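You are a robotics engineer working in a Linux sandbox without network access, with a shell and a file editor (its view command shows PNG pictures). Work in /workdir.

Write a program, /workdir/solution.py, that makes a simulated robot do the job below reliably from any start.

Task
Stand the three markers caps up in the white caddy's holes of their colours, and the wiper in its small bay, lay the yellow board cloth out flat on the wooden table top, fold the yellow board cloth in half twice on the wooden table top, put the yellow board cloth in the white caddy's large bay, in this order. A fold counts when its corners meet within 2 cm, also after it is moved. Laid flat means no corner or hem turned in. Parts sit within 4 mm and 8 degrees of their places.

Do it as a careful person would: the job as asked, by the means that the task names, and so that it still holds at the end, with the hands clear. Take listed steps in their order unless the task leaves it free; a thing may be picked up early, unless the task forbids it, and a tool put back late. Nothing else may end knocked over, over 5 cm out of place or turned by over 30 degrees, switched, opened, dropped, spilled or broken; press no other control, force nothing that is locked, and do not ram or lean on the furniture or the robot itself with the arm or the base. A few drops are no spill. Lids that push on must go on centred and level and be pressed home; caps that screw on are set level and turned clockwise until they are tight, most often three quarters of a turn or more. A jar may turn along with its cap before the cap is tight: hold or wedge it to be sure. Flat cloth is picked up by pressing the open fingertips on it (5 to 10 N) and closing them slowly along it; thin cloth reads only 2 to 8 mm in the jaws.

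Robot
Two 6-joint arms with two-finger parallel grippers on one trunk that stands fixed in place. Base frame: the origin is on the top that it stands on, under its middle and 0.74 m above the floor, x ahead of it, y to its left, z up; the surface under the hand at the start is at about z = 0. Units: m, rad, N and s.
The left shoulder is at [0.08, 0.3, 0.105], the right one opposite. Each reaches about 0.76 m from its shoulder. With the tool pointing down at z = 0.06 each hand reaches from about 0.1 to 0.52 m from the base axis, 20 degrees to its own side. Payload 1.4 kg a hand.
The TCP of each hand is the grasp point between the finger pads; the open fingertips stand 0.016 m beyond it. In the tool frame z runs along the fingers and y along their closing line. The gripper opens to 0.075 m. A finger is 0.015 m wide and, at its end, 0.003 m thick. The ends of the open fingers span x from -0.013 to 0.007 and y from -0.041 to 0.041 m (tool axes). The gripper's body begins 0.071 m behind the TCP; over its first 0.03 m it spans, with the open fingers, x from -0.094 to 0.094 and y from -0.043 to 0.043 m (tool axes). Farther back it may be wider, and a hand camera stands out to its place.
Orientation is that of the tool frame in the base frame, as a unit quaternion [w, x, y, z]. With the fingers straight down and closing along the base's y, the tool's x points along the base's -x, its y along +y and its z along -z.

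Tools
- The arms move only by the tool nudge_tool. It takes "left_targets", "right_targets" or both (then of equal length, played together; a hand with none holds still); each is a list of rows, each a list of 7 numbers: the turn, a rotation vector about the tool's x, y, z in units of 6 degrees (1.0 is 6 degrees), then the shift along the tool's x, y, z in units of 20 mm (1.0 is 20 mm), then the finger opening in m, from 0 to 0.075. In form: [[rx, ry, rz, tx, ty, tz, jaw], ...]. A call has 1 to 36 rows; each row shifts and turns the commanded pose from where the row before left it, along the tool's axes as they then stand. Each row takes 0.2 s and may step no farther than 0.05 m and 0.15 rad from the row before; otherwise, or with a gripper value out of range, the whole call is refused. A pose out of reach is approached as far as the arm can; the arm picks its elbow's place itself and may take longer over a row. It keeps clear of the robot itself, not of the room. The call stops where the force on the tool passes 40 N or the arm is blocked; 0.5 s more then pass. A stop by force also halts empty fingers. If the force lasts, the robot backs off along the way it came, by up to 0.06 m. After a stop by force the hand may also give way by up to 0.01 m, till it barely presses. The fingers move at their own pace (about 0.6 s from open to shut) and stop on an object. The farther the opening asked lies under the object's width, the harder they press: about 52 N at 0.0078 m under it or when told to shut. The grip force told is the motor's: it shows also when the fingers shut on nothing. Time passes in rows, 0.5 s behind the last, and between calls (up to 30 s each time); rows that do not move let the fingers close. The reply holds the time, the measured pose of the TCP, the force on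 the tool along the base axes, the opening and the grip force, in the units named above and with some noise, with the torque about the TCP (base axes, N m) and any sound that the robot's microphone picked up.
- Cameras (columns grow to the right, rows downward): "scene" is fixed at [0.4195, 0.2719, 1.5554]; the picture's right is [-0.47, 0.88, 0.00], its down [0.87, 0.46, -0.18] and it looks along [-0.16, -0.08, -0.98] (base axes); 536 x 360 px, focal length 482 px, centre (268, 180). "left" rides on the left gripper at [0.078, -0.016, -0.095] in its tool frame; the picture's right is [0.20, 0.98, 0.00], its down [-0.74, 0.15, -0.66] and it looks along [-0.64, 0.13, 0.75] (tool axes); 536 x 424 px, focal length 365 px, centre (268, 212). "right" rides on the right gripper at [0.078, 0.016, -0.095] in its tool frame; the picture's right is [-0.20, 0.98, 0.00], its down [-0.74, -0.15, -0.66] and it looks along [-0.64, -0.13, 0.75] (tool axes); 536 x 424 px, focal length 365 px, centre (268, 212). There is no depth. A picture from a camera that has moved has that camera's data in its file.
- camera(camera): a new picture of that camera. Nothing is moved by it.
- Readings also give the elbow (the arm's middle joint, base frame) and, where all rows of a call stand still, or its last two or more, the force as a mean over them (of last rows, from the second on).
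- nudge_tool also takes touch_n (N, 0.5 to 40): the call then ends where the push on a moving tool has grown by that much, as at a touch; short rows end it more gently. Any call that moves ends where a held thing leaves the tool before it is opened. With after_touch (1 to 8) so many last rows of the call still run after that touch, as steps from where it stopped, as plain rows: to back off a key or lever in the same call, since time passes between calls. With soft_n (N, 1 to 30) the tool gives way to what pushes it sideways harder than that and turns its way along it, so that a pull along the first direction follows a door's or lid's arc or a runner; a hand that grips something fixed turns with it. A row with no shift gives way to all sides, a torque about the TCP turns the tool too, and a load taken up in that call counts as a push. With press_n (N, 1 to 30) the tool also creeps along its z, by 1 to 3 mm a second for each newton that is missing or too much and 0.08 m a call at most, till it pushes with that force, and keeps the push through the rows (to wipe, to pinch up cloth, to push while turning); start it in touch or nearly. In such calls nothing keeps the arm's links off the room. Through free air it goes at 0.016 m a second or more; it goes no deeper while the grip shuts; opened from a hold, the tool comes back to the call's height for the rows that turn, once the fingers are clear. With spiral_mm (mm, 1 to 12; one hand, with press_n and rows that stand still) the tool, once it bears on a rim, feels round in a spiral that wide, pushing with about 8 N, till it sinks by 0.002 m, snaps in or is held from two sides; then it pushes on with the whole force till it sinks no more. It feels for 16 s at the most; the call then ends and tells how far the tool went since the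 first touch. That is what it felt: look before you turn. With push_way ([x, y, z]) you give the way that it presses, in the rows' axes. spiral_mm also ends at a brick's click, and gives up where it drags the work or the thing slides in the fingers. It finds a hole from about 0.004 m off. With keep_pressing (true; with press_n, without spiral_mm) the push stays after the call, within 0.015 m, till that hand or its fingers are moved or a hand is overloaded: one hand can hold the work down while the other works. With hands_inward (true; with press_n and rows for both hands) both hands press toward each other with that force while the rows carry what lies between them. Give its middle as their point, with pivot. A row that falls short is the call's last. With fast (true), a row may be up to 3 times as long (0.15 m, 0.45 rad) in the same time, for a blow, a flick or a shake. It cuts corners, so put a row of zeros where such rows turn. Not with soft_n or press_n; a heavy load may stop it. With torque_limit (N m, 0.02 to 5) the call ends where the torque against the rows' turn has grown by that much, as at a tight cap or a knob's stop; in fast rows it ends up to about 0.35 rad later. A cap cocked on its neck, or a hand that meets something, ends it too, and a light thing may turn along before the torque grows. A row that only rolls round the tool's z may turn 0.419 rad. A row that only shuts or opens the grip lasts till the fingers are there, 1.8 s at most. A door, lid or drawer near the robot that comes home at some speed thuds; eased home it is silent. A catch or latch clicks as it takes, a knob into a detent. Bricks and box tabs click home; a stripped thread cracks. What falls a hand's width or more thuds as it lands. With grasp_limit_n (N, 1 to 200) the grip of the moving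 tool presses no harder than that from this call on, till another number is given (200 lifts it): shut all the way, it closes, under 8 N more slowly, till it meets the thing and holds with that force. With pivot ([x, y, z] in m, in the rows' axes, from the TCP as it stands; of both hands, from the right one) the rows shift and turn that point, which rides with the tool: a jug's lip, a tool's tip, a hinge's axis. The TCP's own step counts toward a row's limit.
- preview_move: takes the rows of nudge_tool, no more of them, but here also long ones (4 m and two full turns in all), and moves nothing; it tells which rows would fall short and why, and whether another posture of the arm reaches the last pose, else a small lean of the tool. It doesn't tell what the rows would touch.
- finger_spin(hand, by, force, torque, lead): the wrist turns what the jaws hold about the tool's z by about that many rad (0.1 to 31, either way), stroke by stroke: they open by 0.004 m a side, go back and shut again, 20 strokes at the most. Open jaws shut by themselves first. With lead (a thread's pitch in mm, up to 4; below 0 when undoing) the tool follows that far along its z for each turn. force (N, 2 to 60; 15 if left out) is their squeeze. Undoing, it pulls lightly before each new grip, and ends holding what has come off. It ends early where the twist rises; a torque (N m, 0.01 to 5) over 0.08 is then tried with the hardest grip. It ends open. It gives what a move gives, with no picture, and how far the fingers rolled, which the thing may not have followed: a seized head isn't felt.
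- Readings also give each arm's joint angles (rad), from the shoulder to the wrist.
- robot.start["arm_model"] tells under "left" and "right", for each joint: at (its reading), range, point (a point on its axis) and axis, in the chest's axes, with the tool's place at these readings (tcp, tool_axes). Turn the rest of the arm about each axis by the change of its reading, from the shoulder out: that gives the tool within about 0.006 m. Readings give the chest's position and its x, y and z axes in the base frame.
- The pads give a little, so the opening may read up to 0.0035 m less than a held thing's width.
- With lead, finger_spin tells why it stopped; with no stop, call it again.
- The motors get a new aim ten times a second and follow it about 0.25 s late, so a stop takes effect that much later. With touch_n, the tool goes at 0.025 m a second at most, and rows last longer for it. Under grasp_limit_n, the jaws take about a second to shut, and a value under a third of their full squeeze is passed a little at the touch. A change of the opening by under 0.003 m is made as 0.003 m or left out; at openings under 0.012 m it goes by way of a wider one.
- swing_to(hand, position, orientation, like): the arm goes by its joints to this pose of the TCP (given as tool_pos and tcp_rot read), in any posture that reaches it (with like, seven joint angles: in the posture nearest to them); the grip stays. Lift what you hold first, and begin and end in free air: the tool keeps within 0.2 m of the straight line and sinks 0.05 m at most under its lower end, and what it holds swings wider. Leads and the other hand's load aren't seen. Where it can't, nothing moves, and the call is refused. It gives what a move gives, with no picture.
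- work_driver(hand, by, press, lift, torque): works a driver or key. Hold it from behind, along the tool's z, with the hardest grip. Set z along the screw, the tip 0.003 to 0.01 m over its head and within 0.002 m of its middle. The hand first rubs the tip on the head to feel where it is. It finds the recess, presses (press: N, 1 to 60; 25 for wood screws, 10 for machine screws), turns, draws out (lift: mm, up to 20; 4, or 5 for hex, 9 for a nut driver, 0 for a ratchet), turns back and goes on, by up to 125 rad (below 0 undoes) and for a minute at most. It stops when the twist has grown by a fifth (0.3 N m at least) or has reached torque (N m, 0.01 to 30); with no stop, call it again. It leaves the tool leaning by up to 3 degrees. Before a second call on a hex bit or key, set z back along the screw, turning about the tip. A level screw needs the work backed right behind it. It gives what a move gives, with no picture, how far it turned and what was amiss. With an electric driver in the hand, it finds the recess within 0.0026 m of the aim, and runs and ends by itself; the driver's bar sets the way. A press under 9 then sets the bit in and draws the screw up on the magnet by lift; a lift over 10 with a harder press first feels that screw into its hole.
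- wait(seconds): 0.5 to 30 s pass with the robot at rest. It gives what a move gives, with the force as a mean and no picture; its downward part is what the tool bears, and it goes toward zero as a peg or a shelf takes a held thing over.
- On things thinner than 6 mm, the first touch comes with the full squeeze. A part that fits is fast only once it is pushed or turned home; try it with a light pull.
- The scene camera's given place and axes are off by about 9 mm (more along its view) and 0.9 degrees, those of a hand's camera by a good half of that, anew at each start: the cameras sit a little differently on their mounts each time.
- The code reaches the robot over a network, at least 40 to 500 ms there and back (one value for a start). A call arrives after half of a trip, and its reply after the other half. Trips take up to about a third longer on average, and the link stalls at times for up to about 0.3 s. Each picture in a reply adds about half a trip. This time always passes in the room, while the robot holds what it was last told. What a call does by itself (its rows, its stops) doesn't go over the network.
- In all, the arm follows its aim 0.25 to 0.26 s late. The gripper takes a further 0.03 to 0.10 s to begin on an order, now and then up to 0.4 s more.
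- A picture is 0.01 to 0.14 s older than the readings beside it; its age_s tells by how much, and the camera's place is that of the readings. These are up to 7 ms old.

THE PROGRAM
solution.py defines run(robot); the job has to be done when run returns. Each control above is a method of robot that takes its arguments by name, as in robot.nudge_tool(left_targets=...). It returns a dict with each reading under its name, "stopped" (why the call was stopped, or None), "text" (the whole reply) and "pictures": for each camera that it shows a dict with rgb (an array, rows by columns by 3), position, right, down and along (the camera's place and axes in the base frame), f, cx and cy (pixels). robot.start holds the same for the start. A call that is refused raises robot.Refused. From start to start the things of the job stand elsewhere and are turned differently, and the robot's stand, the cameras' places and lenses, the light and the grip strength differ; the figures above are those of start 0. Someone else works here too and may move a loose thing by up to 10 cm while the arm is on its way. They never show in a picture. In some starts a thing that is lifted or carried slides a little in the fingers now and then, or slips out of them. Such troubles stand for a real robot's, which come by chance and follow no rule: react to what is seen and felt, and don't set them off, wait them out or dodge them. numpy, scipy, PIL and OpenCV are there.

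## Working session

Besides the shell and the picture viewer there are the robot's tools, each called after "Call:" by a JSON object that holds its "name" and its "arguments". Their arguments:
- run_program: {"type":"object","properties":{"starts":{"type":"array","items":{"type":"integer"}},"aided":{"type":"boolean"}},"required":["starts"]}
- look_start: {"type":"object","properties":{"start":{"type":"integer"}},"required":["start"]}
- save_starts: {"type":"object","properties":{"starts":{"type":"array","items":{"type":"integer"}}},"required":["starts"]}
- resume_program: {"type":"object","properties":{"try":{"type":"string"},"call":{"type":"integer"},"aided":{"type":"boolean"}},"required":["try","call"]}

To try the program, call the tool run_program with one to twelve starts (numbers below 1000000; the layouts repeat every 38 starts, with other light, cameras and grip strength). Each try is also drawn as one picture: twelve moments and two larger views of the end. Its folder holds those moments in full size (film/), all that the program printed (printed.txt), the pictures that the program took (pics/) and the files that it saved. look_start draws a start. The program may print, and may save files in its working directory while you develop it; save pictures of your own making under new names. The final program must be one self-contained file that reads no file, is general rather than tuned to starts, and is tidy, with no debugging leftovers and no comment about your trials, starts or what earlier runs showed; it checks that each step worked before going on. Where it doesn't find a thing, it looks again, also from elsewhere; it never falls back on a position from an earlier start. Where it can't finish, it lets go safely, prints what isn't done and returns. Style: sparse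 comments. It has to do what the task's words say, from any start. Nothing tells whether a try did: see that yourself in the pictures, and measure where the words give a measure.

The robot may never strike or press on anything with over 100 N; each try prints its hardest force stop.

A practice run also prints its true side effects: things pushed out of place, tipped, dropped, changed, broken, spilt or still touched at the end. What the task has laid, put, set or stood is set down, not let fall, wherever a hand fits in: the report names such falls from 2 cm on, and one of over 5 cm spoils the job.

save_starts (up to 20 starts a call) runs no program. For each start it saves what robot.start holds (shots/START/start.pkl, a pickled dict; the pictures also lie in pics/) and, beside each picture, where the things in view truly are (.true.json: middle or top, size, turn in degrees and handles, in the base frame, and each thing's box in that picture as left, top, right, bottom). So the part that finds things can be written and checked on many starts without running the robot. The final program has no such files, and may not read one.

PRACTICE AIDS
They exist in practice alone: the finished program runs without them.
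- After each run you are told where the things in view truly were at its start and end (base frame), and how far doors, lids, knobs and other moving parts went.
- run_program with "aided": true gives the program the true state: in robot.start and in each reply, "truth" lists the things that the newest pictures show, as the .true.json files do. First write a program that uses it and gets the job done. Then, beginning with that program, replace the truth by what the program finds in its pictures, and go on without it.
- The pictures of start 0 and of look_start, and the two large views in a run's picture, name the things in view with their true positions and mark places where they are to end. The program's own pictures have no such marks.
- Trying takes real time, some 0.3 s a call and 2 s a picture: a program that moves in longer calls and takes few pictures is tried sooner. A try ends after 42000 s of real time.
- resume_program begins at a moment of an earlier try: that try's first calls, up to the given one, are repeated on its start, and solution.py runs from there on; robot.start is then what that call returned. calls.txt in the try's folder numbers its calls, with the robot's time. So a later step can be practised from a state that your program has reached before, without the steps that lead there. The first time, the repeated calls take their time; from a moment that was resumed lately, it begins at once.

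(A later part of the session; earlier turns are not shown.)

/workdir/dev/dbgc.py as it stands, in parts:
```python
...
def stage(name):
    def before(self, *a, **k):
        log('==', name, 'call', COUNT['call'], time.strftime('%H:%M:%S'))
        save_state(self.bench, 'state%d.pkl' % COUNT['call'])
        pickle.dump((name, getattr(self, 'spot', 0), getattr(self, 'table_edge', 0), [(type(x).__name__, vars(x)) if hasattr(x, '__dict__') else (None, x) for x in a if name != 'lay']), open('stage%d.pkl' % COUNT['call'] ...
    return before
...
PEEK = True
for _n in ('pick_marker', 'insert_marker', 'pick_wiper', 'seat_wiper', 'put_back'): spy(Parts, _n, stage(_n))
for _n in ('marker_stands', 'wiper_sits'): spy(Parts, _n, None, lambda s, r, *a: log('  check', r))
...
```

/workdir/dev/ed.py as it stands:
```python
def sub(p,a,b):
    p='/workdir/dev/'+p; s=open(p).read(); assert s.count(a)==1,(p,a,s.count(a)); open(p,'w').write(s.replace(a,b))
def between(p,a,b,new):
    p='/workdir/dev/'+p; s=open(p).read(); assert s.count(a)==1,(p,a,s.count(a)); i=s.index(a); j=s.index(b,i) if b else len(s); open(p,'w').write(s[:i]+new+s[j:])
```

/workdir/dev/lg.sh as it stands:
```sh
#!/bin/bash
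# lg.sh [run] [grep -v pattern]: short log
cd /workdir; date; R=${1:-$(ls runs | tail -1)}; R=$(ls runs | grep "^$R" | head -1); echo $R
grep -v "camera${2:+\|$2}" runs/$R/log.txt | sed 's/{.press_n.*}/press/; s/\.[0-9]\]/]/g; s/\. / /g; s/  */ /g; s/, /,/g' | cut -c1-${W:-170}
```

Call:
{"name": "run_program", "arguments": {"starts": [9,10,11,12,13,14,15,16,17,18,19,20], "aided": true}}

```text
start 9: the program ran to its end; ended at 131 s after 97 calls; force stops 0; side effects: none; picture: runs/050_start9/film.png
truly, at the start (base frame, m): red board marker middle [0.414, 0.278, 0.01], turned 93.0 degrees; green board marker middle [0.372, 0.364, 0.01], turned 95.0 degrees; blue board marker middle [0.268, 0.322, 0.01], turned 93.0 degrees; orange board wiper middle [0.402, 0.503, 0.015], turned 165.0 degrees; yellow board cloth middle [0.189, 0.436, 0.018], its own corners [[0.189, 0.353, 0.001], [0.083, 0.466, 0.002], [0.147, 0.486, 0.019], [0.291, 0.414, 0.001]], 29% lying open; wooden table top top [0.151, 0.035, 0.0], turned 90.0 degrees; white caddy's large bay top [0.36, 0.665, 0.005], turned 90.0 degrees; blue t-shirt middle [0.267, -0.162, 0.025], its own corners (two of the hem, then the upper outer ends) [[0.353, -0.161, 0.002], [0.269, -0.129, 0.014], [0.29, -0.261, 0.001], [0.283, -0.088, 0.001]], the middle of its top edge [0.201, -0.249, 0.003], 19% lying open; folded blue t-shirt middle [0.315, -0.532, 0.031], turned 91.0 degrees; folded blue t-shirt middle [0.307, -0.537, 0.01], turned 89.0 degrees; white caddy middle [0.303, 0.665, 0.025], turned 90.0 degrees
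truly, at the end (base frame, m): red board marker middle [0.414, 0.278, 0.01], turned 93.0 degrees; green board marker middle [0.372, 0.364, 0.01], turned 95.0 degrees; blue board marker middle [0.268, 0.322, 0.01], turned 93.0 degrees; orange board wiper middle [0.402, 0.503, 0.015], turned 165.0 degrees; yellow board cloth middle [0.189, 0.436, 0.018], its own corners [[0.189, 0.353, 0.001], [0.083, 0.466, 0.002], [0.147, 0.486, 0.019], [0.291, 0.414, 0.001]], 29% lying open; wooden table top top [0.151, 0.035, 0.0], turned 90.0 degrees; white caddy's large bay top [0.36, 0.665, 0.005], turned 90.0 degrees; blue t-shirt middle [0.267, -0.162, 0.025], its own corners (two of the hem, then the upper outer ends) [[0.353, -0.161, 0.002], [0.269, -0.129, 0.014], [0.29, -0.261, 0.001], [0.283, -0.088, 0.001]], the middle of its top edge [0.201, -0.249, 0.003], 19% lying open; white caddy middle [0.303, 0.665, 0.025], turned 90.0 degrees; folded blue t-shirt middle [0.315, -0.532, 0.031], turned 91.0 degrees; folded blue t-shirt middle [0.307, -0.537, 0.01], turned 89.0 degrees
Stopped: the blue marker could not be put in its place. Not done: standing the markers in their holes; putting the wiper in its bay; spreading, folding and stowing the cloth.

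start 10: the program ran to its end; ended at 409 s after 274 calls; force stops 0; side effects: none; picture: runs/050_start10/film.png
truly, at the start (base frame, m): red board marker middle [0.382, 0.38, 0.01], turned 99.0 degrees; green board marker middle [0.295, 0.218, 0.01], turned 59.0 degrees; blue board marker middle [0.381, 0.457, 0.01], turned 99.0 degrees; orange board wiper middle [0.338, 0.523, 0.015], turned 177.0 degrees; yellow board cloth middle [0.189, 0.436, 0.018], its own corners [[0.189, 0.353, 0.001], [0.083, 0.466, 0.002], [0.147, 0.486, 0.019], [0.291, 0.414, 0.001]], 29% lying open; wooden table top top [0.151, 0.035, 0.0], turned 90.0 degrees; white caddy's large bay top [0.36, 0.665, 0.005], turned 90.0 degrees; white caddy middle [0.303, 0.665, 0.025], turned 90.0 degrees; blue t-shirt middle [0.267, -0.162, 0.025], its own corners (two of the hem, then the upper outer ends) [[0.353, -0.161, 0.002], [0.269, -0.129, 0.014], [0.29, -0.261, 0.001], [0.283, -0.088, 0.001]], the middle of its top edge [0.201, -0.249, 0.003], 19% lying open; folded blue t-shirt middle [0.315, -0.532, 0.031], turned 91.0 degrees; folded blue t-shirt middle [0.307, -0.537, 0.01], turned 89.0 degrees
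truly, at the end (base frame, m): red board marker middle [0.174, 0.608, 0.072], turned 4.0 degrees; green board marker middle [0.173, 0.668, 0.072], turned 1.0 degrees; blue board marker middle [0.171, 0.727, 0.072], turned 10.0 degrees; orange board wiper middle [0.342, 0.541, 0.015], turned 173.0 degrees; yellow board cloth middle [0.189, 0.436, 0.018], its own corners [[0.189, 0.353, 0.001], [0.083, 0.466, 0.002], [0.147, 0.486, 0.019], [0.291, 0.414, 0.001]], 29% lying open; wooden table top top [0.151, 0.035, 0.0], turned 90.0 degrees; white caddy's large bay top [0.36, 0.672, 0.005], turned 91.0 degrees; blue t-shirt middle [0.267, -0.162, 0.025], its own corners (two of the hem, then the upper outer ends) [[0.353, -0.161, 0.002], [0.269, -0.129, 0.014], [0.29, -0.261, 0.001], [0.283, -0.088, 0.001]], the middle of its top edge [0.201, -0.249, 0.003], 19% lying open; white caddy middle [0.304, 0.671, 0.025], turned 91.0 degrees; folded blue t-shirt middle [0.315, -0.532, 0.031], turned 91.0 degrees; folded blue t-shirt middle [0.307, -0.537, 0.01], turned 89.0 degrees
Stopped: the wiper could not be put in its place. Not done: putting the wiper in its bay; spreading, folding and stowing the cloth.

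start 11: the program ran to its end; ended at 324 s after 185 calls; force stops 0; side effects: board cloth is still touched; picture: runs/050_start11/film.png
truly, at the start (base frame, m): red board marker middle [0.397, 0.256, 0.01], turned 131.0 degrees; green board marker middle [0.404, 0.385, 0.01], turned 85.0 degrees; blue board marker middle [0.383, 0.433, 0.01], turned 93.0 degrees; orange board wiper middle [0.331, 0.498, 0.015], turned 173.0 degrees; yellow board cloth middle [0.189, 0.436, 0.018], its own corners [[0.189, 0.353, 0.001], [0.083, 0.466, 0.002], [0.147, 0.486, 0.019], [0.291, 0.414, 0.001]], 29% lying open; wooden table top top [0.151, 0.035, 0.0], turned 90.0 degrees; white caddy's large bay top [0.36, 0.665, 0.005], turned 90.0 degrees; blue t-shirt middle [0.267, -0.162, 0.025], its own corners (two of the hem, then the upper outer ends) [[0.353, -0.161, 0.002], [0.269, -0.129, 0.014], [0.29, -0.261, 0.001], [0.283, -0.088, 0.001]], the middle of its top edge [0.201, -0.249, 0.003], 19% lying open; folded blue t-shirt middle [0.315, -0.532, 0.031], turned 91.0 degrees; folded blue t-shirt middle [0.307, -0.537, 0.01], turned 89.0 degrees; white caddy middle [0.303, 0.665, 0.025], turned 90.0 degrees
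truly, at the end (base frame, m): red board marker middle [0.173, 0.606, 0.072], turned 3.0 degrees; green board marker middle [0.173, 0.667, 0.072], turned 5.0 degrees; blue board marker middle [0.173, 0.726, 0.072], turned 5.0 degrees; orange board wiper middle [0.228, 0.666, 0.02], turned -90.0 degrees; yellow board cloth middle [0.298, 0.235, 0.008], its own corners [[0.327, 0.327, 0.001], [0.234, 0.256, 0.022], [0.214, 0.083, 0.035], [0.417, 0.165, 0.014]], 67% lying open; wooden table top top [0.151, 0.035, 0.0], turned 90.0 degrees; white caddy's large bay top [0.36, 0.665, 0.005], turned 90.0 degrees; blue t-shirt middle [0.267, -0.162, 0.025], its own corners (two of the hem, then the upper outer ends) [[0.353, -0.161, 0.002], [0.269, -0.129, 0.014], [0.29, -0.261, 0.001], [0.283, -0.088, 0.001]], the middle of its top edge [0.201, -0.249, 0.003], 19% lying open
ution.py", line 1604, in unfurl
    self.lay(min(distance(tips_of(left), tips_of(right)) + 0.01, CLOTH_SIDE - 0.04), [left], 0.01)
    ~~~~~~~~^^^^^^^^^^^^^^^^^^^^^^^^^^^^^^^^^^^^^^^^^^^^^^^^^^^^^^^^^^^^^^^^^^^^^^^^^^^^^^^^^^^^^^
  File "solution.py", line 1836, in g
    if before: before(self, *a, **k)
               ~~~~~~^^^^^^^^^^^^^^^
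  File "solution.py", line 1848, in before
    pickle.dump((name, getattr(self, 'spot', 0), getattr(self, 'table_edge', 0), [(type(x).__name__, vars(x)) if hasattr(x, '__dict__') else (None, x) for x in a]), open('stage%d.pkl' % COUNT['call'], 'wb'))
    ~~~~~~~~~~~^^^^^^^^^^^^^^^^^^^^^^^^^^^^^^^^^^^^^^^^^^^^^^^^^^^^^^^^^^^^^^^^^^^^^^^^^^^^^^^^^^^^^^^^^^^^^^^^^^^^^^^^^^^^^^^^^^^^^^^^^^^^^^^^^^^^^^^^^^^^^^^^^^^^^^^^^^^^^^^^^^^^^^^^^^^^^^^^^^^^^^^^^^^^^^^^
_pickle.PicklingError: Can't pickle <class '<run_path>.Arm'>: import of module '<run_path>' failed

start 12: the program ran to its end; ended at 72 s after 59 calls; force stops 0; side effects: none; picture: runs/050_start12/film.png
truly, at the start (base frame, m): red board marker middle [0.391, 0.39, 0.01], turned 96.0 degrees; green board marker middle [0.306, 0.218, 0.01], turned 110.0 degrees; blue board marker middle [0.383, 0.433, 0.01], turned 93.0 degrees; orange board wiper middle [0.39, 0.5, 0.015], turned 163.0 degrees; yellow board cloth middle [0.189, 0.436, 0.018], its own corners [[0.189, 0.353, 0.001], [0.083, 0.466, 0.002], [0.147, 0.486, 0.019], [0.291, 0.414, 0.001]], 29% lying open; wooden table top top [0.151, 0.035, 0.0], turned 90.0 degrees; white caddy's large bay top [0.36, 0.665, 0.005], turned 90.0 degrees; blue t-shirt middle [0.267, -0.162, 0.025], its own corners (two of the hem, then the upper outer ends) [[0.353, -0.161, 0.002], [0.269, -0.129, 0.014], [0.29, -0.261, 0.001], [0.283, -0.088, 0.001]], the middle of its top edge [0.201, -0.249, 0.003], 19% lying open; folded blue t-shirt middle [0.315, -0.532, 0.031], turned 91.0 degrees; folded blue t-shirt middle [0.307, -0.537, 0.01], turned 89.0 degrees; white caddy middle [0.303, 0.665, 0.025], turned 90.0 degrees
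truly, at the end (base frame, m): red board marker middle [0.391, 0.39, 0.01], turned 96.0 degrees; green board marker middle [0.306, 0.218, 0.01], turned 110.0 degrees; blue board marker middle [0.383, 0.433, 0.01], turned 93.0 degrees; orange board wiper middle [0.39, 0.5, 0.015], turned 163.0 degrees; yellow board cloth middle [0.189, 0.436, 0.018], its own corners [[0.189, 0.353, 0.001], [0.083, 0.466, 0.002], [0.147, 0.486, 0.019], [0.291, 0.414, 0.001]], 29% lying open; wooden table top top [0.151, 0.035, 0.0], turned 90.0 degrees; white caddy's large bay top [0.36, 0.665, 0.005], turned 90.0 degrees; blue t-shirt middle [0.267, -0.162, 0.025], its own corners (two of the hem, then the upper outer ends) [[0.353, -0.161, 0.002], [0.269, -0.129, 0.014], [0.29, -0.261, 0.001], [0.283, -0.088, 0.001]], the middle of its top edge [0.201, -0.249, 0.003], 19% lying open; white caddy middle [0.303, 0.665, 0.025], turned 90.0 degrees; folded blue t-shirt middle [0.315, -0.532, 0.031], turned 91.0 degrees; folded blue t-shirt middle [0.307, -0.537, 0.01], turned 89.0 degrees
Stopped: the caddy was not found. Not done: standing the markers in their holes; putting the wiper in its bay; spreading, folding and stowing the cloth.

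start 13: the program ran to its end; ended at 487 s after 267 calls; force stops 0; side effects: board cloth is still touched; picture: runs/050_start13/film.png
truly, at the start (base frame, m): red board marker middle [0.322, 0.28, 0.01], turned 106.0 degrees; green board marker middle [0.376, 0.363, 0.01], turned 92.0 degrees; blue board marker middle [0.378, 0.414, 0.01], turned 92.0 degrees; orange board wiper middle [0.424, 0.496, 0.015], turned -178.0 degrees; yellow board cloth middle [0.189, 0.436, 0.018], its own corners [[0.189, 0.353, 0.001], [0.083, 0.466, 0.002], [0.147, 0.486, 0.019], [0.291, 0.414, 0.001]], 29% lying open; wooden table top top [0.151, 0.035, 0.0], turned 90.0 degrees; white caddy's large bay top [0.36, 0.665, 0.005], turned 90.0 degrees; blue t-shirt middle [0.267, -0.162, 0.025], its own corners (two of the hem, then the upper outer ends) [[0.353, -0.161, 0.002], [0.269, -0.129, 0.014], [0.29, -0.261, 0.001], [0.283, -0.088, 0.001]], the middle of its top edge [0.201, -0.249, 0.003], 19% lying open; folded blue t-shirt middle [0.315, -0.532, 0.031], turned 91.0 degrees; folded blue t-shirt middle [0.307, -0.537, 0.01], turned 89.0 degrees; white caddy middle [0.303, 0.665, 0.025], turned 90.0 degrees
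truly, at the end (base frame, m): red board marker middle [0.172, 0.603, 0.072], turned 3.0 degrees; green board marker middle [0.173, 0.664, 0.072], turned -3.0 degrees; blue board marker middle [0.173, 0.726, 0.072], turned 5.0 degrees; orange board wiper middle [0.229, 0.664, 0.02], turned -90.0 degrees; yellow board cloth middle [0.289, 0.206, 0.009], its own corners [[0.365, 0.275, 0.005], [0.285, 0.264, 0.001], [0.42, 0.154, 0.007], [0.196, 0.062, 0.029]], 47% lying open; wooden table top top [0.151, 0.035, 0.0], turned 90.0 degrees; white caddy's large bay top [0.36, 0.665, 0.005], turned 90.0 degrees; blue t-shirt middle [0.267, -0.162, 0.025], its own corners (two of the hem, then the upper outer ends) [[0.353, -0.161, 0.002], [0.269, -0.129, 0.014], [0.29, -0.261, 0.001], [0.283, -0.088, 0.001]], the middle of its top edge [0.201, -0.249, 0.003], 19% lying open
ution.py", line 1604, in unfurl
    self.lay(min(distance(tips_of(left), tips_of(right)) + 0.01, CLOTH_SIDE - 0.04), [left], 0.01)
    ~~~~~~~~^^^^^^^^^^^^^^^^^^^^^^^^^^^^^^^^^^^^^^^^^^^^^^^^^^^^^^^^^^^^^^^^^^^^^^^^^^^^^^^^^^^^^^
  File "solution.py", line 1836, in g
    if before: before(self, *a, **k)
               ~~~~~~^^^^^^^^^^^^^^^
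  File "solution.py", line 1848, in before
    pickle.dump((name, getattr(self, 'spot', 0), getattr(self, 'table_edge', 0), [(type(x).__name__, vars(x)) if hasattr(x, '__dict__') else (None, x) for x in a]), open('stage%d.pkl' % COUNT['call'], 'wb'))
    ~~~~~~~~~~~^^^^^^^^^^^^^^^^^^^^^^^^^^^^^^^^^^^^^^^^^^^^^^^^^^^^^^^^^^^^^^^^^^^^^^^^^^^^^^^^^^^^^^^^^^^^^^^^^^^^^^^^^^^^^^^^^^^^^^^^^^^^^^^^^^^^^^^^^^^^^^^^^^^^^^^^^^^^^^^^^^^^^^^^^^^^^^^^^^^^^^^^^^^^^^^^
_pickle.PicklingError: Can't pickle <class '<run_path>.Arm'>: import of module '<run_path>' failed

start 14: the program ran to its end; ended at 187 s after 127 calls; force stops 0; side effects: none; picture: runs/050_start14/film.png
truly, at the start (base frame, m): red board marker middle [0.292, 0.251, 0.01], turned 91.0 degrees; green board marker middle [0.29, 0.312, 0.01], turned 91.0 degrees; blue board marker middle [0.398, 0.405, 0.01], turned 63.0 degrees; orange board wiper middle [0.39, 0.503, 0.015], turned -169.0 degrees; yellow board cloth middle [0.189, 0.436, 0.018], its own corners [[0.189, 0.353, 0.001], [0.083, 0.466, 0.002], [0.147, 0.486, 0.019], [0.291, 0.414, 0.001]], 29% lying open; wooden table top top [0.151, 0.035, 0.0], turned 90.0 degrees; white caddy's large bay top [0.36, 0.665, 0.005], turned 90.0 degrees; blue t-shirt middle [0.267, -0.162, 0.025], its own corners (two of the hem, then the upper outer ends) [[0.353, -0.161, 0.002], [0.269, -0.129, 0.014], [0.29, -0.261, 0.001], [0.283, -0.088, 0.001]], the middle of its top edge [0.201, -0.249, 0.003], 19% lying open; folded blue t-shirt middle [0.315, -0.532, 0.031], turned 91.0 degrees; folded blue t-shirt middle [0.307, -0.537, 0.01], turned 89.0 degrees; white caddy middle [0.303, 0.665, 0.025], turned 90.0 degrees
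truly, at the end (base frame, m): red board marker middle [0.292, 0.251, 0.01], turned 92.0 degrees; green board marker middle [0.29, 0.312, 0.01], turned 92.0 degrees; blue board marker middle [0.172, 0.726, 0.072], turned 3.0 degrees; orange board wiper middle [0.39, 0.503, 0.015], turned -169.0 degrees; yellow board cloth middle [0.189, 0.436, 0.018], its own corners [[0.189, 0.353, 0.001], [0.083, 0.466, 0.002], [0.147, 0.486, 0.019], [0.291, 0.414, 0.001]], 29% lying open; wooden table top top [0.151, 0.035, 0.0], turned 90.0 degrees; white caddy's large bay top [0.36, 0.665, 0.005], turned 90.0 degrees; blue t-shirt middle [0.267, -0.162, 0.025], its own corners (two of the hem, then the upper outer ends) [[0.353, -0.161, 0.002], [0.269, -0.129, 0.014], [0.29, -0.261, 0.001], [0.283, -0.088, 0.001]], the middle of its top edge [0.201, -0.249, 0.003], 19% lying open; white caddy middle [0.304, 0.665, 0.025], turned 90.0 degrees; folded blue t-shirt middle [0.315, -0.532, 0.031], turned 91.0 degrees; folded blue t-shirt middle [0.307, -0.537, 0.01], turned 89.0 degrees
Stopped: the green marker could not be put in its place. Not done: standing the markers in their holes; putting the wiper in its bay; spreading, folding and stowing the cloth.

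start 15: the program ran to its end; ended at 305 s after 192 calls; force stops 0; side effects: board cloth is still touched; picture: runs/050_start15/film.png
truly, at the start (base frame, m): red board marker middle [0.383, 0.383, 0.01], turned 93.0 degrees; green board marker middle [0.403, 0.268, 0.01], turned 54.0 degrees; blue board marker middle [0.397, 0.432, 0.01], turned 87.0 degrees; orange board wiper middle [0.351, 0.501, 0.015], turned 178.0 degrees; yellow board cloth middle [0.189, 0.436, 0.018], its own corners [[0.189, 0.353, 0.001], [0.083, 0.466, 0.002], [0.147, 0.486, 0.019], [0.291, 0.414, 0.001]], 29% lying open; wooden table top top [0.151, 0.035, 0.0], turned 90.0 degrees; white caddy's large bay top [0.36, 0.665, 0.005], turned 90.0 degrees; blue t-shirt middle [0.267, -0.162, 0.025], its own corners (two of the hem, then the upper outer ends) [[0.353, -0.161, 0.002], [0.269, -0.129, 0.014], [0.29, -0.261, 0.001], [0.283, -0.088, 0.001]], the middle of its top edge [0.201, -0.249, 0.003], 19% lying open; folded blue t-shirt middle [0.315, -0.532, 0.031], turned 91.0 degrees; folded blue t-shirt middle [0.307, -0.537, 0.01], turned 89.0 degrees; white caddy middle [0.303, 0.665, 0.025], turned 90.0 degrees
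truly, at the end (base frame, m): red board marker middle [0.175, 0.606, 0.072], turned 3.0 degrees; green board marker middle [0.175, 0.667, 0.072], turned 8.0 degrees; blue board marker middle [0.175, 0.727, 0.072], turned 7.0 degrees; orange board wiper middle [0.233, 0.665, 0.02], turned -90.0 degrees; yellow board cloth middle [0.293, 0.204, 0.01], its own corners [[0.441, 0.172, 0.021], [0.198, 0.063, 0.044], [0.362, 0.225, 0.001], [0.297, 0.35, 0.001]], 57% lying open; wooden table top top [0.151, 0.035, 0.0], turned 90.0 degrees; white caddy's large bay top [0.362, 0.665, 0.005], turned 90.0 degrees; blue t-shirt middle [0.267, -0.162, 0.025], its own corners (two of the hem, then the upper outer ends) [[0.353, -0.161, 0.002], [0.269, -0.129, 0.014], [0.29, -0.261, 0.001], [0.283, -0.088, 0.001]], the middle of its top edge [0.201, -0.249, 0.003], 19% lying open
ution.py", line 1604, in unfurl
    self.lay(min(distance(tips_of(left), tips_of(right)) + 0.01, CLOTH_SIDE - 0.04), [left], 0.01)
    ~~~~~~~~^^^^^^^^^^^^^^^^^^^^^^^^^^^^^^^^^^^^^^^^^^^^^^^^^^^^^^^^^^^^^^^^^^^^^^^^^^^^^^^^^^^^^^
  File "solution.py", line 1836, in g
    if before: before(self, *a, **k)
               ~~~~~~^^^^^^^^^^^^^^^
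  File "solution.py", line 1848, in before
    pickle.dump((name, getattr(self, 'spot', 0), getattr(self, 'table_edge', 0), [(type(x).__name__, vars(x)) if hasattr(x, '__dict__') else (None, x) for x in a]), open('stage%d.pkl' % COUNT['call'], 'wb'))
    ~~~~~~~~~~~^^^^^^^^^^^^^^^^^^^^^^^^^^^^^^^^^^^^^^^^^^^^^^^^^^^^^^^^^^^^^^^^^^^^^^^^^^^^^^^^^^^^^^^^^^^^^^^^^^^^^^^^^^^^^^^^^^^^^^^^^^^^^^^^^^^^^^^^^^^^^^^^^^^^^^^^^^^^^^^^^^^^^^^^^^^^^^^^^^^^^^^^^^^^^^^^
_pickle.PicklingError: Can't pickle <class '<run_path>.Arm'>: import of module '<run_path>' failed

start 16: the program ran to its end; ended at 522 s after 285 calls; force stops 0; side effects: board cloth is still touched; picture: runs/050_start16/film.png
truly, at the start (base frame, m): red board marker middle [0.337, 0.257, 0.01], turned 81.0 degrees; green board marker middle [0.39, 0.321, 0.01], turned 103.0 degrees; blue board marker middle [0.396, 0.399, 0.01], turned 84.0 degrees; orange board wiper middle [0.314, 0.506, 0.015], turned 168.0 degrees; yellow board cloth middle [0.189, 0.436, 0.018], its own corners [[0.189, 0.353, 0.001], [0.083, 0.466, 0.002], [0.147, 0.486, 0.019], [0.291, 0.414, 0.001]], 29% lying open; wooden table top top [0.151, 0.035, 0.0], turned 90.0 degrees; white caddy's large bay top [0.36, 0.665, 0.005], turned 90.0 degrees; blue t-shirt middle [0.267, -0.162, 0.025], its own corners (two of the hem, then the upper outer ends) [[0.353, -0.161, 0.002], [0.269, -0.129, 0.014], [0.29, -0.261, 0.001], [0.283, -0.088, 0.001]], the middle of its top edge [0.201, -0.249, 0.003], 19% lying open; folded blue t-shirt middle [0.315, -0.532, 0.031], turned 91.0 degrees; folded blue t-shirt middle [0.307, -0.537, 0.01], turned 89.0 degrees; white caddy middle [0.303, 0.665, 0.025], turned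 90.0 degrees
truly, at the end (base frame, m): red board marker middle [0.173, 0.607, 0.072], turned 3.0 degrees; green board marker middle [0.173, 0.666, 0.072], turned 4.0 degrees; blue board marker middle [0.173, 0.726, 0.072], turned 5.0 degrees; orange board wiper middle [0.226, 0.665, 0.025], turned -90.0 degrees; yellow board cloth middle [0.282, 0.228, 0.008], its own corners [[0.224, 0.329, 0.003], [0.38, 0.235, 0.01], [0.197, 0.054, 0.03], [0.406, 0.21, 0.017]], 50% lying open; wooden table top top [0.151, 0.035, 0.0], turned 90.0 degrees; white caddy's large bay top [0.36, 0.665, 0.005], turned 90.0 degrees; blue t-shirt middle [0.267, -0.162, 0.025], its own corners (two of the hem, then the upper outer ends) [[0.353, -0.161, 0.002], [0.269, -0.129, 0.014], [0.29, -0.261, 0.001], [0.283, -0.088, 0.001]], the middle of its top edge [0.201, -0.249, 0.003], 19% lying open
ution.py", line 1604, in unfurl
    self.lay(min(distance(tips_of(left), tips_of(right)) + 0.01, CLOTH_SIDE - 0.04), [left], 0.01)
    ~~~~~~~~^^^^^^^^^^^^^^^^^^^^^^^^^^^^^^^^^^^^^^^^^^^^^^^^^^^^^^^^^^^^^^^^^^^^^^^^^^^^^^^^^^^^^^
  File "solution.py", line 1836, in g
    if before: before(self, *a, **k)
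               ~~~~~~^^^^^^^^^^^^^^^
  File "solution.py", line 1848, in before
    pickle.dump((name, getattr(self, 'spot', 0), getattr(self, 'table_edge', 0), [(type(x).__name__, vars(x)) if hasattr(x, '__dict__') else (None, x) for x in a]), open('stage%d.pkl' % COUNT['call'], 'wb'))
    ~~~~~~~~~~~^^^^^^^^^^^^^^^^^^^^^^^^^^^^^^^^^^^^^^^^^^^^^^^^^^^^^^^^^^^^^^^^^^^^^^^^^^^^^^^^^^^^^^^^^^^^^^^^^^^^^^^^^^^^^^^^^^^^^^^^^^^^^^^^^^^^^^^^^^^^^^^^^^^^^^^^^^^^^^^^^^^^^^^^^^^^^^^^^^^^^^^^^^^^^^^^
_pickle.PicklingError: Can't pickle <class '<run_path>.Arm'>: import of module '<run_path>' failed

start 17: the program ran to its end; ended at 708 s after 431 calls; force stops 0; side effects: board cloth is still touched; picture: runs/050_start17/film.png
truly, at the start (base frame, m): red board marker middle [0.368, 0.292, 0.01], turned 93.0 degrees; green board marker middle [0.416, 0.364, 0.01], turned 91.0 degrees; blue board marker middle [0.379, 0.43, 0.01], turned 102.0 degrees; orange board wiper middle [0.362, 0.52, 0.015], turned -167.0 degrees; yellow board cloth middle [0.189, 0.436, 0.018], its own corners [[0.189, 0.353, 0.001], [0.083, 0.466, 0.002], [0.147, 0.486, 0.019], [0.291, 0.414, 0.001]], 29% lying open; wooden table top top [0.151, 0.035, 0.0], turned 90.0 degrees; white caddy's large bay top [0.36, 0.665, 0.005], turned 90.0 degrees; blue t-shirt middle [0.267, -0.162, 0.025], its own corners (two of the hem, then the upper outer ends) [[0.353, -0.161, 0.002], [0.269, -0.129, 0.014], [0.29, -0.261, 0.001], [0.283, -0.088, 0.001]], the middle of its top edge [0.201, -0.249, 0.003], 19% lying open; folded blue t-shirt middle [0.315, -0.532, 0.031], turned 91.0 degrees; folded blue t-shirt middle [0.307, -0.537, 0.01], turned 89.0 degrees; white caddy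 middle [0.303, 0.665, 0.025], turned 90.0 degrees
truly, at the end (base frame, m): red board marker middle [0.172, 0.606, 0.072], turned 3.0 degrees; green board marker middle [0.172, 0.666, 0.072], turned -4.0 degrees; blue board marker middle [0.168, 0.726, 0.072], turned 9.0 degrees; orange board wiper middle [0.23, 0.665, 0.02], turned -90.0 degrees; yellow board cloth middle [0.299, 0.217, 0.01], its own corners [[0.204, 0.072, 0.042], [0.398, 0.139, 0.009], [0.299, 0.318, 0.009], [0.319, 0.291, 0.022]], 59% lying open; wooden table top top [0.151, 0.035, 0.0], turned 90.0 degrees; white caddy's large bay top [0.36, 0.665, 0.005], turned 90.0 degrees; blue t-shirt middle [0.267, -0.162, 0.025], its own corners (two of the hem, then the upper outer ends) [[0.353, -0.161, 0.002], [0.269, -0.129, 0.014], [0.29, -0.261, 0.001], [0.283, -0.088, 0.001]], the middle of its top edge [0.201, -0.249, 0.003], 19% lying open
ution.py", line 1604, in unfurl
    self.lay(min(distance(tips_of(left), tips_of(right)) + 0.01, CLOTH_SIDE - 0.04), [left], 0.01)
    ~~~~~~~~^^^^^^^^^^^^^^^^^^^^^^^^^^^^^^^^^^^^^^^^^^^^^^^^^^^^^^^^^^^^^^^^^^^^^^^^^^^^^^^^^^^^^^
  File "solution.py", line 1836, in g
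    if before: before(self, *a, **k)
               ~~~~~~^^^^^^^^^^^^^^^
  File "solution.py", line 1848, in before
    pickle.dump((name, getattr(self, 'spot', 0), getattr(self, 'table_edge', 0), [(type(x).__name__, vars(x)) if hasattr(x, '__dict__') else (None, x) for x in a]), open('stage%d.pkl' % COUNT['call'], 'wb'))
    ~~~~~~~~~~~^^^^^^^^^^^^^^^^^^^^^^^^^^^^^^^^^^^^^^^^^^^^^^^^^^^^^^^^^^^^^^^^^^^^^^^^^^^^^^^^^^^^^^^^^^^^^^^^^^^^^^^^^^^^^^^^^^^^^^^^^^^^^^^^^^^^^^^^^^^^^^^^^^^^^^^^^^^^^^^^^^^^^^^^^^^^^^^^^^^^^^^^^^^^^^^^
_pickle.PicklingError: Can't pickle <class '<run_path>.Arm'>: import of module '<run_path>' failed

start 18: the program ran to its end; ended at 350 s after 164 calls; force stops 0; side effects: board cloth is still touched; picture: runs/050_start18/film.png
truly, at the start (base frame, m): red board marker middle [0.377, 0.376, 0.01], turned 96.0 degrees; green board marker middle [0.315, 0.269, 0.01], turned 54.0 degrees; blue board marker middle [0.4, 0.427, 0.01], turned 100.0 degrees; orange board wiper middle [0.424, 0.5, 0.015], turned -178.0 degrees; yellow board cloth middle [0.189, 0.436, 0.018], its own corners [[0.189, 0.353, 0.001], [0.083, 0.466, 0.002], [0.147, 0.486, 0.019], [0.291, 0.414, 0.001]], 29% lying open; wooden table top top [0.151, 0.035, 0.0], turned 90.0 degrees; white caddy's large bay top [0.36, 0.665, 0.005], turned 90.0 degrees; blue t-shirt middle [0.267, -0.162, 0.025], its own corners (two of the hem, then the upper outer ends) [[0.353, -0.161, 0.002], [0.269, -0.129, 0.014], [0.29, -0.261, 0.001], [0.283, -0.088, 0.001]], the middle of its top edge [0.201, -0.249, 0.003], 19% lying open; folded blue t-shirt middle [0.315, -0.532, 0.031], turned 91.0 degrees; folded blue t-shirt middle [0.307, -0.537, 0.01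], turned 89.0 degrees; white caddy middle [0.303, 0.665, 0.025], turned 90.0 degrees
truly, at the end (base frame, m): red board marker middle [0.172, 0.607, 0.072], turned 3.0 degrees; green board marker middle [0.172, 0.667, 0.072], turned 6.0 degrees; blue board marker middle [0.172, 0.727, 0.072], turned 3.0 degrees; orange board wiper middle [0.229, 0.667, 0.02], turned -89.0 degrees; yellow board cloth middle [0.28, 0.201, 0.009], its own corners [[0.412, 0.198, 0.01], [0.197, 0.027, 0.013], [0.37, 0.212, 0.017], [0.267, 0.398, 0.001]], 49% lying open; wooden table top top [0.151, 0.035, 0.0], turned 90.0 degrees; white caddy's large bay top [0.36, 0.665, 0.005], turned 90.0 degrees; blue t-shirt middle [0.267, -0.162, 0.025], its own corners (two of the hem, then the upper outer ends) [[0.353, -0.161, 0.002], [0.269, -0.129, 0.014], [0.29, -0.261, 0.001], [0.283, -0.088, 0.001]], the middle of its top edge [0.201, -0.249, 0.003], 19% lying open
ution.py", line 1604, in unfurl
    self.lay(min(distance(tips_of(left), tips_of(right)) + 0.01, CLOTH_SIDE - 0.04), [left], 0.01)
    ~~~~~~~~^^^^^^^^^^^^^^^^^^^^^^^^^^^^^^^^^^^^^^^^^^^^^^^^^^^^^^^^^^^^^^^^^^^^^^^^^^^^^^^^^^^^^^
  File "solution.py", line 1836, in g
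    if before: before(self, *a, **k)
               ~~~~~~^^^^^^^^^^^^^^^
  File "solution.py", line 1848, in before
    pickle.dump((name, getattr(self, 'spot', 0), getattr(self, 'table_edge', 0), [(type(x).__name__, vars(x)) if hasattr(x, '__dict__') else (None, x) for x in a]), open('stage%d.pkl' % COUNT['call'], 'wb'))
    ~~~~~~~~~~~^^^^^^^^^^^^^^^^^^^^^^^^^^^^^^^^^^^^^^^^^^^^^^^^^^^^^^^^^^^^^^^^^^^^^^^^^^^^^^^^^^^^^^^^^^^^^^^^^^^^^^^^^^^^^^^^^^^^^^^^^^^^^^^^^^^^^^^^^^^^^^^^^^^^^^^^^^^^^^^^^^^^^^^^^^^^^^^^^^^^^^^^^^^^^^^^
_pickle.PicklingError: Can't pickle <class '<run_path>.Arm'>: import of module '<run_path>' failed

start 19: the program ran to its end; ended at 951 s after 483 calls; force stops 0; side effects: board cloth is still touched; picture: runs/050_start19/film.png
truly, at the start (base frame, m): red board marker middle [0.304, 0.266, 0.01], turned 106.0 degrees; green board marker middle [0.312, 0.339, 0.01], turned 107.0 degrees; blue board marker middle [0.394, 0.409, 0.01], turned 105.0 degrees; orange board wiper middle [0.357, 0.506, 0.015], turned 161.0 degrees; yellow board cloth middle [0.189, 0.436, 0.018], its own corners [[0.189, 0.353, 0.001], [0.083, 0.466, 0.002], [0.147, 0.486, 0.019], [0.291, 0.414, 0.001]], 29% lying open; wooden table top top [0.151, 0.035, 0.0], turned 90.0 degrees; white caddy's large bay top [0.36, 0.665, 0.005], turned 90.0 degrees; blue t-shirt middle [0.267, -0.162, 0.025], its own corners (two of the hem, then the upper outer ends) [[0.353, -0.161, 0.002], [0.269, -0.129, 0.014], [0.29, -0.261, 0.001], [0.283, -0.088, 0.001]], the middle of its top edge [0.201, -0.249, 0.003], 19% lying open; folded blue t-shirt middle [0.315, -0.532, 0.031], turned 91.0 degrees; folded blue t-shirt middle [0.307, -0.537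, 0.01], turned 89.0 degrees; white caddy middle [0.303, 0.665, 0.025], turned 90.0 degrees
truly, at the end (base frame, m): red board marker middle [0.174, 0.604, 0.072], turned 3.0 degrees; green board marker middle [0.174, 0.664, 0.072], turned 2.0 degrees; blue board marker middle [0.174, 0.726, 0.072], turned 7.0 degrees; orange board wiper middle [0.23, 0.666, 0.02], turned -91.0 degrees; yellow board cloth middle [0.297, 0.215, 0.01], its own corners [[0.208, 0.072, 0.042], [0.322, 0.264, 0.003], [0.254, 0.327, 0.025], [0.428, 0.158, 0.016]], 44% lying open; wooden table top top [0.151, 0.035, 0.0], turned 90.0 degrees; white caddy's large bay top [0.361, 0.665, 0.005], turned 90.0 degrees; blue t-shirt middle [0.267, -0.162, 0.025], its own corners (two of the hem, then the upper outer ends) [[0.353, -0.161, 0.002], [0.269, -0.129, 0.014], [0.29, -0.261, 0.001], [0.283, -0.088, 0.001]], the middle of its top edge [0.201, -0.249, 0.003], 19% lying open
ution.py", line 1604, in unfurl
    self.lay(min(distance(tips_of(left), tips_of(right)) + 0.01, CLOTH_SIDE - 0.04), [left], 0.01)
    ~~~~~~~~^^^^^^^^^^^^^^^^^^^^^^^^^^^^^^^^^^^^^^^^^^^^^^^^^^^^^^^^^^^^^^^^^^^^^^^^^^^^^^^^^^^^^^
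  File "solution.py", line 1836, in g
    if before: before(self, *a, **k)
               ~~~~~~^^^^^^^^^^^^^^^
  File "solution.py", line 1848, in before
    pickle.dump((name, getattr(self, 'spot', 0), getattr(self, 'table_edge', 0), [(type(x).__name__, vars(x)) if hasattr(x, '__dict__') else (None, x) for x in a]), open('stage%d.pkl' % COUNT['call'], 'wb'))
    ~~~~~~~~~~~^^^^^^^^^^^^^^^^^^^^^^^^^^^^^^^^^^^^^^^^^^^^^^^^^^^^^^^^^^^^^^^^^^^^^^^^^^^^^^^^^^^^^^^^^^^^^^^^^^^^^^^^^^^^^^^^^^^^^^^^^^^^^^^^^^^^^^^^^^^^^^^^^^^^^^^^^^^^^^^^^^^^^^^^^^^^^^^^^^^^^^^^^^^^^^^^
_pickle.PicklingError: Can't pickle <class '<run_path>.Arm'>: import of module '<run_path>' failed

start 20: the program ran to its end; ended at 332 s after 217 calls; force stops 0; side effects: none; picture: runs/050_start20/film.png
truly, at the start (base frame, m): red board marker middle [0.38, 0.385, 0.01], turned 86.0 degrees; green board marker middle [0.379, 0.256, 0.01], turned 103.0 degrees; blue board marker middle [0.41, 0.448, 0.01], turned 85.0 degrees; orange board wiper middle [0.359, 0.511, 0.015], turned -179.0 degrees; yellow board cloth middle [0.189, 0.436, 0.018], its own corners [[0.189, 0.353, 0.001], [0.083, 0.466, 0.002], [0.147, 0.486, 0.019], [0.291, 0.414, 0.001]], 29% lying open; wooden table top top [0.151, 0.035, 0.0], turned 90.0 degrees; white caddy's large bay top [0.36, 0.665, 0.005], turned 90.0 degrees; white caddy middle [0.303, 0.665, 0.025], turned 90.0 degrees; blue t-shirt middle [0.267, -0.162, 0.025], its own corners (two of the hem, then the upper outer ends) [[0.353, -0.161, 0.002], [0.269, -0.129, 0.014], [0.29, -0.261, 0.001], [0.283, -0.088, 0.001]], the middle of its top edge [0.201, -0.249, 0.003], 19% lying open; folded blue t-shirt middle [0.315, -0.532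, 0.031], turned 91.0 degrees; folded blue t-shirt middle [0.307, -0.537, 0.01], turned 89.0 degrees
truly, at the end (base frame, m): red board marker middle [0.154, 0.605, 0.072], turned 7.0 degrees; green board marker middle [0.155, 0.664, 0.072], turned 8.0 degrees; blue board marker middle [0.157, 0.726, 0.072], turned 8.0 degrees; orange board wiper middle [0.286, 0.639, 0.02], turned -77.0 degrees; yellow board cloth middle [0.19, 0.436, 0.018], its own corners [[0.189, 0.353, 0.001], [0.083, 0.466, 0.002], [0.147, 0.486, 0.019], [0.291, 0.414, 0.001]], 29% lying open; wooden table top top [0.151, 0.035, 0.0], turned 90.0 degrees; white caddy's large bay top [0.343, 0.662, 0.005], turned 89.0 degrees; blue t-shirt middle [0.267, -0.162, 0.025], its own corners (two of the hem, then the upper outer ends) [[0.353, -0.161, 0.002], [0.269, -0.129, 0.014], [0.29, -0.261, 0.001], [0.283, -0.088, 0.001]], the middle of its top edge [0.201, -0.249, 0.003], 19% lying open; white caddy middle [0.287, 0.663, 0.025], turned 89.0 degrees; folded blue t-shirt middle [0.315, -0.532, 0.031], turned 91.0 degrees; folded blue t-shirt middle [0.307, -0.537, 0.01], turned 89.0 degrees
Stopped: the wiper could not be put in its place. Not done: putting the wiper in its bay; spreading, folding and stowing the cloth.
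```

```bash
cd /workdir; python3 - <<'EOF'
import sys; sys.path.insert(0,'/workdir/dev')
from ed import *
sub('dbgc.py',"else (None, x) for x in a])","else (None, x) for x in a if name != 'lay'])")
EOF
for s in 9 10 11 12 13 14 15 16 17 18 19 20; do echo "--- $s: $(grep '^==\|!!' runs/050_start$s/log.txt | sed 's/ call \([0-9]*\).*/@\1/; s/== //; s/  !! [a-z_]* /!/; s/pick_/p/; s/insert_marker/i/; s/put_back/pb/; s/marker@/m@/; s/wiper@/w@/' | cut -c1-46 | tr '\n' ' ' | cut -c1-900)"; done
```

```text
--- 9: pm@27 !something is in the way pb@38 pm@40 !the marker has moved pb@45 pm@47 !something is in the way pb@58 pm@60 !the marker has moved pb@65 pm@67 !something is in the way pb@78 pm@80 !something is in the way pb@91 pb@93 set_down@94 
--- 10: pm@27 i@34 pm@51 i@61 pm@80 i@87 pw@99 seat_w@106 !the wiper did not go in pb@113 pw@117 seat_w@127 !the wiper did not go in pb@139 pw@143 seat_w@153 !the wiper did not go in pb@178 pw@182 seat_w@193 !the wiper did not go in pb@226 pw@230 seat_w@241 !the wiper did not go in pb@244 pw@248 seat_w@259 !the wiper did not go in pb@266 pb@270 set_down@271 
--- 11: pm@27 i@34 pm@43 i@50 pm@62 i@75 pw@85 seat_w@93 put_away@104 unfurl@118 trail@126 !the cloth has moved set_down@135 unfurl@149 trail@157 lay@185 
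--- 12: !the caddy was not found pb@55 set_down@56 
--- 13: pm@27 i@34 pm@52 i@59 pm@69 i@82 pw@98 seat_w@106 put_away@130 unfurl@142 trail@150 !the fingers closed on nothing set_down@176 unfurl@192 trail@200 !the cloth has moved set_down@217 unfurl@231 trail@239 lay@267 
--- 14: pm@27 i@34 pm@46 !something is in the way pb@56 pm@58 !something is in the way pb@69 pm@71 !something is in the way pb@82 pm@84 !something is in the way pb@95 pm@97 !something is in the way pb@108 pm@110 !something is in the way pb@121 pb@123 set_down@124 
--- 15: pm@30 i@37 pm@61 i@72 pm@82 i@89 pw@99 seat_w@106 !the wiper did not go in pb@116 pw@120 seat_w@130 put_away@145 unfurl@155 trail@163 lay@192 
--- 16: pm@30 i@37 pm@57 i@64 pm@80 i@93 pw@109 seat_w@116 put_away@132 unfurl@144 trail@152 !the cloth has moved set_down@159 unfurl@173 trail@181 !no corner was found set_down@200 unfurl@212 trail@220 !the fingers closed on nothing set_down@232 unfurl@247 trail@255 lay@285 
--- 17: pm@30 i@38 pm@49 i@56 pm@66 i@79 pw@93 seat_w@101 !the wiper did not go in pb@134 pw@138 seat_w@148 put_away@168 unfurl@180 trail@188 !no corner was found set_down@215 unfurl@225 !the cloth has moved set_down@228 unfurl@242 trail@250 !the fingers closed on nothing set_down@283 unfurl@297 trail@305 !the cloth has moved set_down@328 unfurl@338 !the cloth has moved set_down@341 unfurl@351 trail@359 !no corner was found set_down@380 unfurl@392 trail@401 lay@431 
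--- 18: pm@27 i@34 pm@46 i@57 pm@68 i@75 pw@85 !the wiper has moved pb@89 pw@91 seat_w@102 put_away@116 unfurl@128 trail@136 lay@164 
--- 19: pm@27 i@34 pm@46 i@59 pm@71 i@78 !the marker did not go in pb@106 pm@110 i@126 pw@144 seat_w@151 put_away@176 unfurl@188 trail@196 !no corner was found set_down@217 unfurl@229 !the cloth has moved set_down@232 unfurl@244 trail@252 !no corner was found set_down@271 unfurl@283 !the cloth has moved set_down@286 unfurl@300 trail@308 !the cloth has moved set_down@334 unfurl@348 trail@356 !the fingers closed on nothing set_down@368 unfurl@380 trail@388 !the fingers closed on nothing set_down@419 unfurl@432 trail@440 lay@483 
--- 20: pm@30 i@37 pm@48 i@55 pm@72 i@79 pw@99 seat_w@106 !the wiper did not go in pb@110 pw@112 seat_w@119 !the wiper did not go in pb@123 pw@125 seat_w@133 !the wiper did not go in pb@165 pw@169 seat_w@177 !the wiper did not go in pb@180 pw@184 seat_w@192 !the wiper did not go in pb@195 pw@199 seat_w@206 !the wiper did not go in pb@209 pb@213 set_down@214 
```

```bash
cd /workdir; for s in 9 10 11 12 13 14 15 16 17 18 19 20; do echo "$s: $(grep '^==' runs/050_start$s/log.txt | sed -n '1p;$p' | awk '{print $4,$5}' | tr '\n' ' ') $(stat -c %y runs/050_start$s/film.png | cut -c12-19)"; done; W=150 dev/lg.sh 050_start9 'cal \|caddy_edges' | sed -n '/== pick_marker call 27/,/call 47/p'; W=150 dev/lg.sh 050_start14 'cal \|caddy_edges' | sed -n '/== pick_marker call 46/,/call 58/p'
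```

```text
9: 27 19:45:09 94 19:46:40  00:00:00
10: 27 19:44:43 271 19:57:36  00:00:00
11: 27 19:44:47 185 19:59:52  00:00:00
12: 55 19:45:02 56 19:45:03  00:00:00
13: 27 19:45:06 267 20:07:11  00:00:00
14: 27 19:45:10 124 19:48:08  00:00:00
15: 30 19:44:51 192 19:56:16  00:00:00
16: 30 19:45:16 285 20:08:34  00:00:00
17: 30 19:44:58 431 20:21:32  00:00:00
18: 27 19:44:56 164 20:00:15  00:00:00
19: 27 19:45:10 483 20:36:37  00:00:00
20: 30 19:44:54 214 19:54:50  00:00:00
== pick_marker call 27 19:45:09
28 t67.5 l26 [179.8 318.5 125] w75.1 g0 f2 roll-0.3 
31 t69.7 l3 [228.1 315.6 124] w75.1 g0 f1 roll0.1 
 fit 32 marker_edges 0.86 104 [335 320.1 9] [ 0 -0 179]
33 t71.8 l6 [240.9 321 84] w35.9 g0 f1 roll0.6 left hand out of reach,approached as far as the arm can: row 5 (row 5: the arm would meet the robot's b
 fit 34 marker_edges 0.91 96 [335.1 321.1 8] [ -2.5 0 -179]
35 t73.3 l3 [240.8 321 84] w35.9 g0 f1 roll0.6 left hand out of reach,approached as far as the arm can: row 1 (row 1: the arm would meet the robot's b
36 t74.2 l5 [241.4 320.8 84] w35.9 g0 f1 roll0.6 left hand out of reach,approached as far as the arm can: row 1 (row 1: the arm would meet the robot's
 miss 3.2 dz 46.2
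37 t75.1 l5 [241.3 320.8 84] w35.9 g0 f0 roll0.6 left hand out of reach,approached as far as the arm can: row 1 (row 1: the arm would meet the robot's
 miss 3.1 dz 46.2
38 t76.1 l10 [241.3 320.8 84] w35.9 g0 f0 roll0.6 {'touch_n': 6} left hand out of reach,approached as far as the arm can: row 1 (row 1: the arm would 
 !! pick_marker something is in the way
== put_back call 38 19:45:31
39 t77.3 l1 [240.3 320.7 84] w54.0 g0 f0 roll0.3 
== pick_marker call 40 19:45:33
41 t79.5 l5 [310.9 233.7 126] w75.1 g0 f-2 roll-0.4 
44 t82.0 l5 [241.5 321.5 124] w75.1 g0 f2 roll0.4 
 !! pick_marker the marker has moved
== put_back call 45 19:45:40
46 t83.3 l1 [241.5 321.5 124] w75.1 g0 f0 roll0.4 
== pick_marker call 47 19:45:42
== pick_marker call 46 19:46:13
47 t105.8 l27 [198 313 123] w75.0 g0 f0 roll0.5 
50 t108.1 l3 [249.5 312.4 124 ] w75.0 g0 f-1 roll0.4 
 fit 51 marker_edges 0.85 103 [357.2 311 9 ] [ 0 -0 178.]
52 t110.6 l6 [263.4 313.8 49] w36.1 g0 f1 roll-0.1 
 fit 53 marker_edges 0.89 102 [356.5 311.3 8] [ 2.8 -0 178]
54 t112.1 l5 [262.6 315.2 46] w36.1 g0 f1 roll0.2 left hand out of reach,approached as far as the arm can: row 1 (row 1: the arm would meet the robot'
 miss 3.2 dz 8.1
55 t113.1 l5 [262.4 315.2 46] w36.1 g0 f0 roll0.1 left hand out of reach,approached as far as the arm can: row 1 (row 1: the arm would meet the robot'
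 miss 3.0 dz 8.0
56 t114.1 l5 [262.4 315.2 46] w36.1 g0 f1 roll0.1 {'touch_n': 6} left hand out of reach,approached as far as the arm can: row 1 (row 1: the arm would 
 !! pick_marker something is in the way
== put_back call 56 19:46:34
57 t115.3 l1 [262.4 315.7 46] w53.9 g0 f-0 roll0.2 
== pick_marker call 58 19:46:36
```

```bash
cd /workdir; cat runs/050_start*/log.txt runs/049*/log.txt | grep -o "row [0-9]*: [^)]*)" | sed 's/row [0-9]*: //; s/[0-9.]\+/N/g' | sort | uniq -c; grep -h "would meet" runs/050_start9/log.txt | head -1; for s in 10 11 13 15 16 17 18 19 20; do grep "would meet" runs/050_start$s/log.txt | sed "s/^/$s: /; s/w[0-9.]* g.*\(left\|right\) hand out of reach, approached as far as the arm can://; s/  */ /g" | cut -c1-190; done | head -50
```

```text
      3 the arm can't take that pose from this posture; short by N m and N rad)
     10 the arm would meet the other arm; short by N m and N rad)
     48 the arm would meet the robot's body; short by N m and N rad)
33 t71.8 l6 [240.9 321.   84.8] w35.9 g0 f1 roll0.6   left hand out of reach, approached as far as the arm can: row 5 (row 5: the arm would meet the robot's body; short by 0.024 m and 0.0 rad)
```

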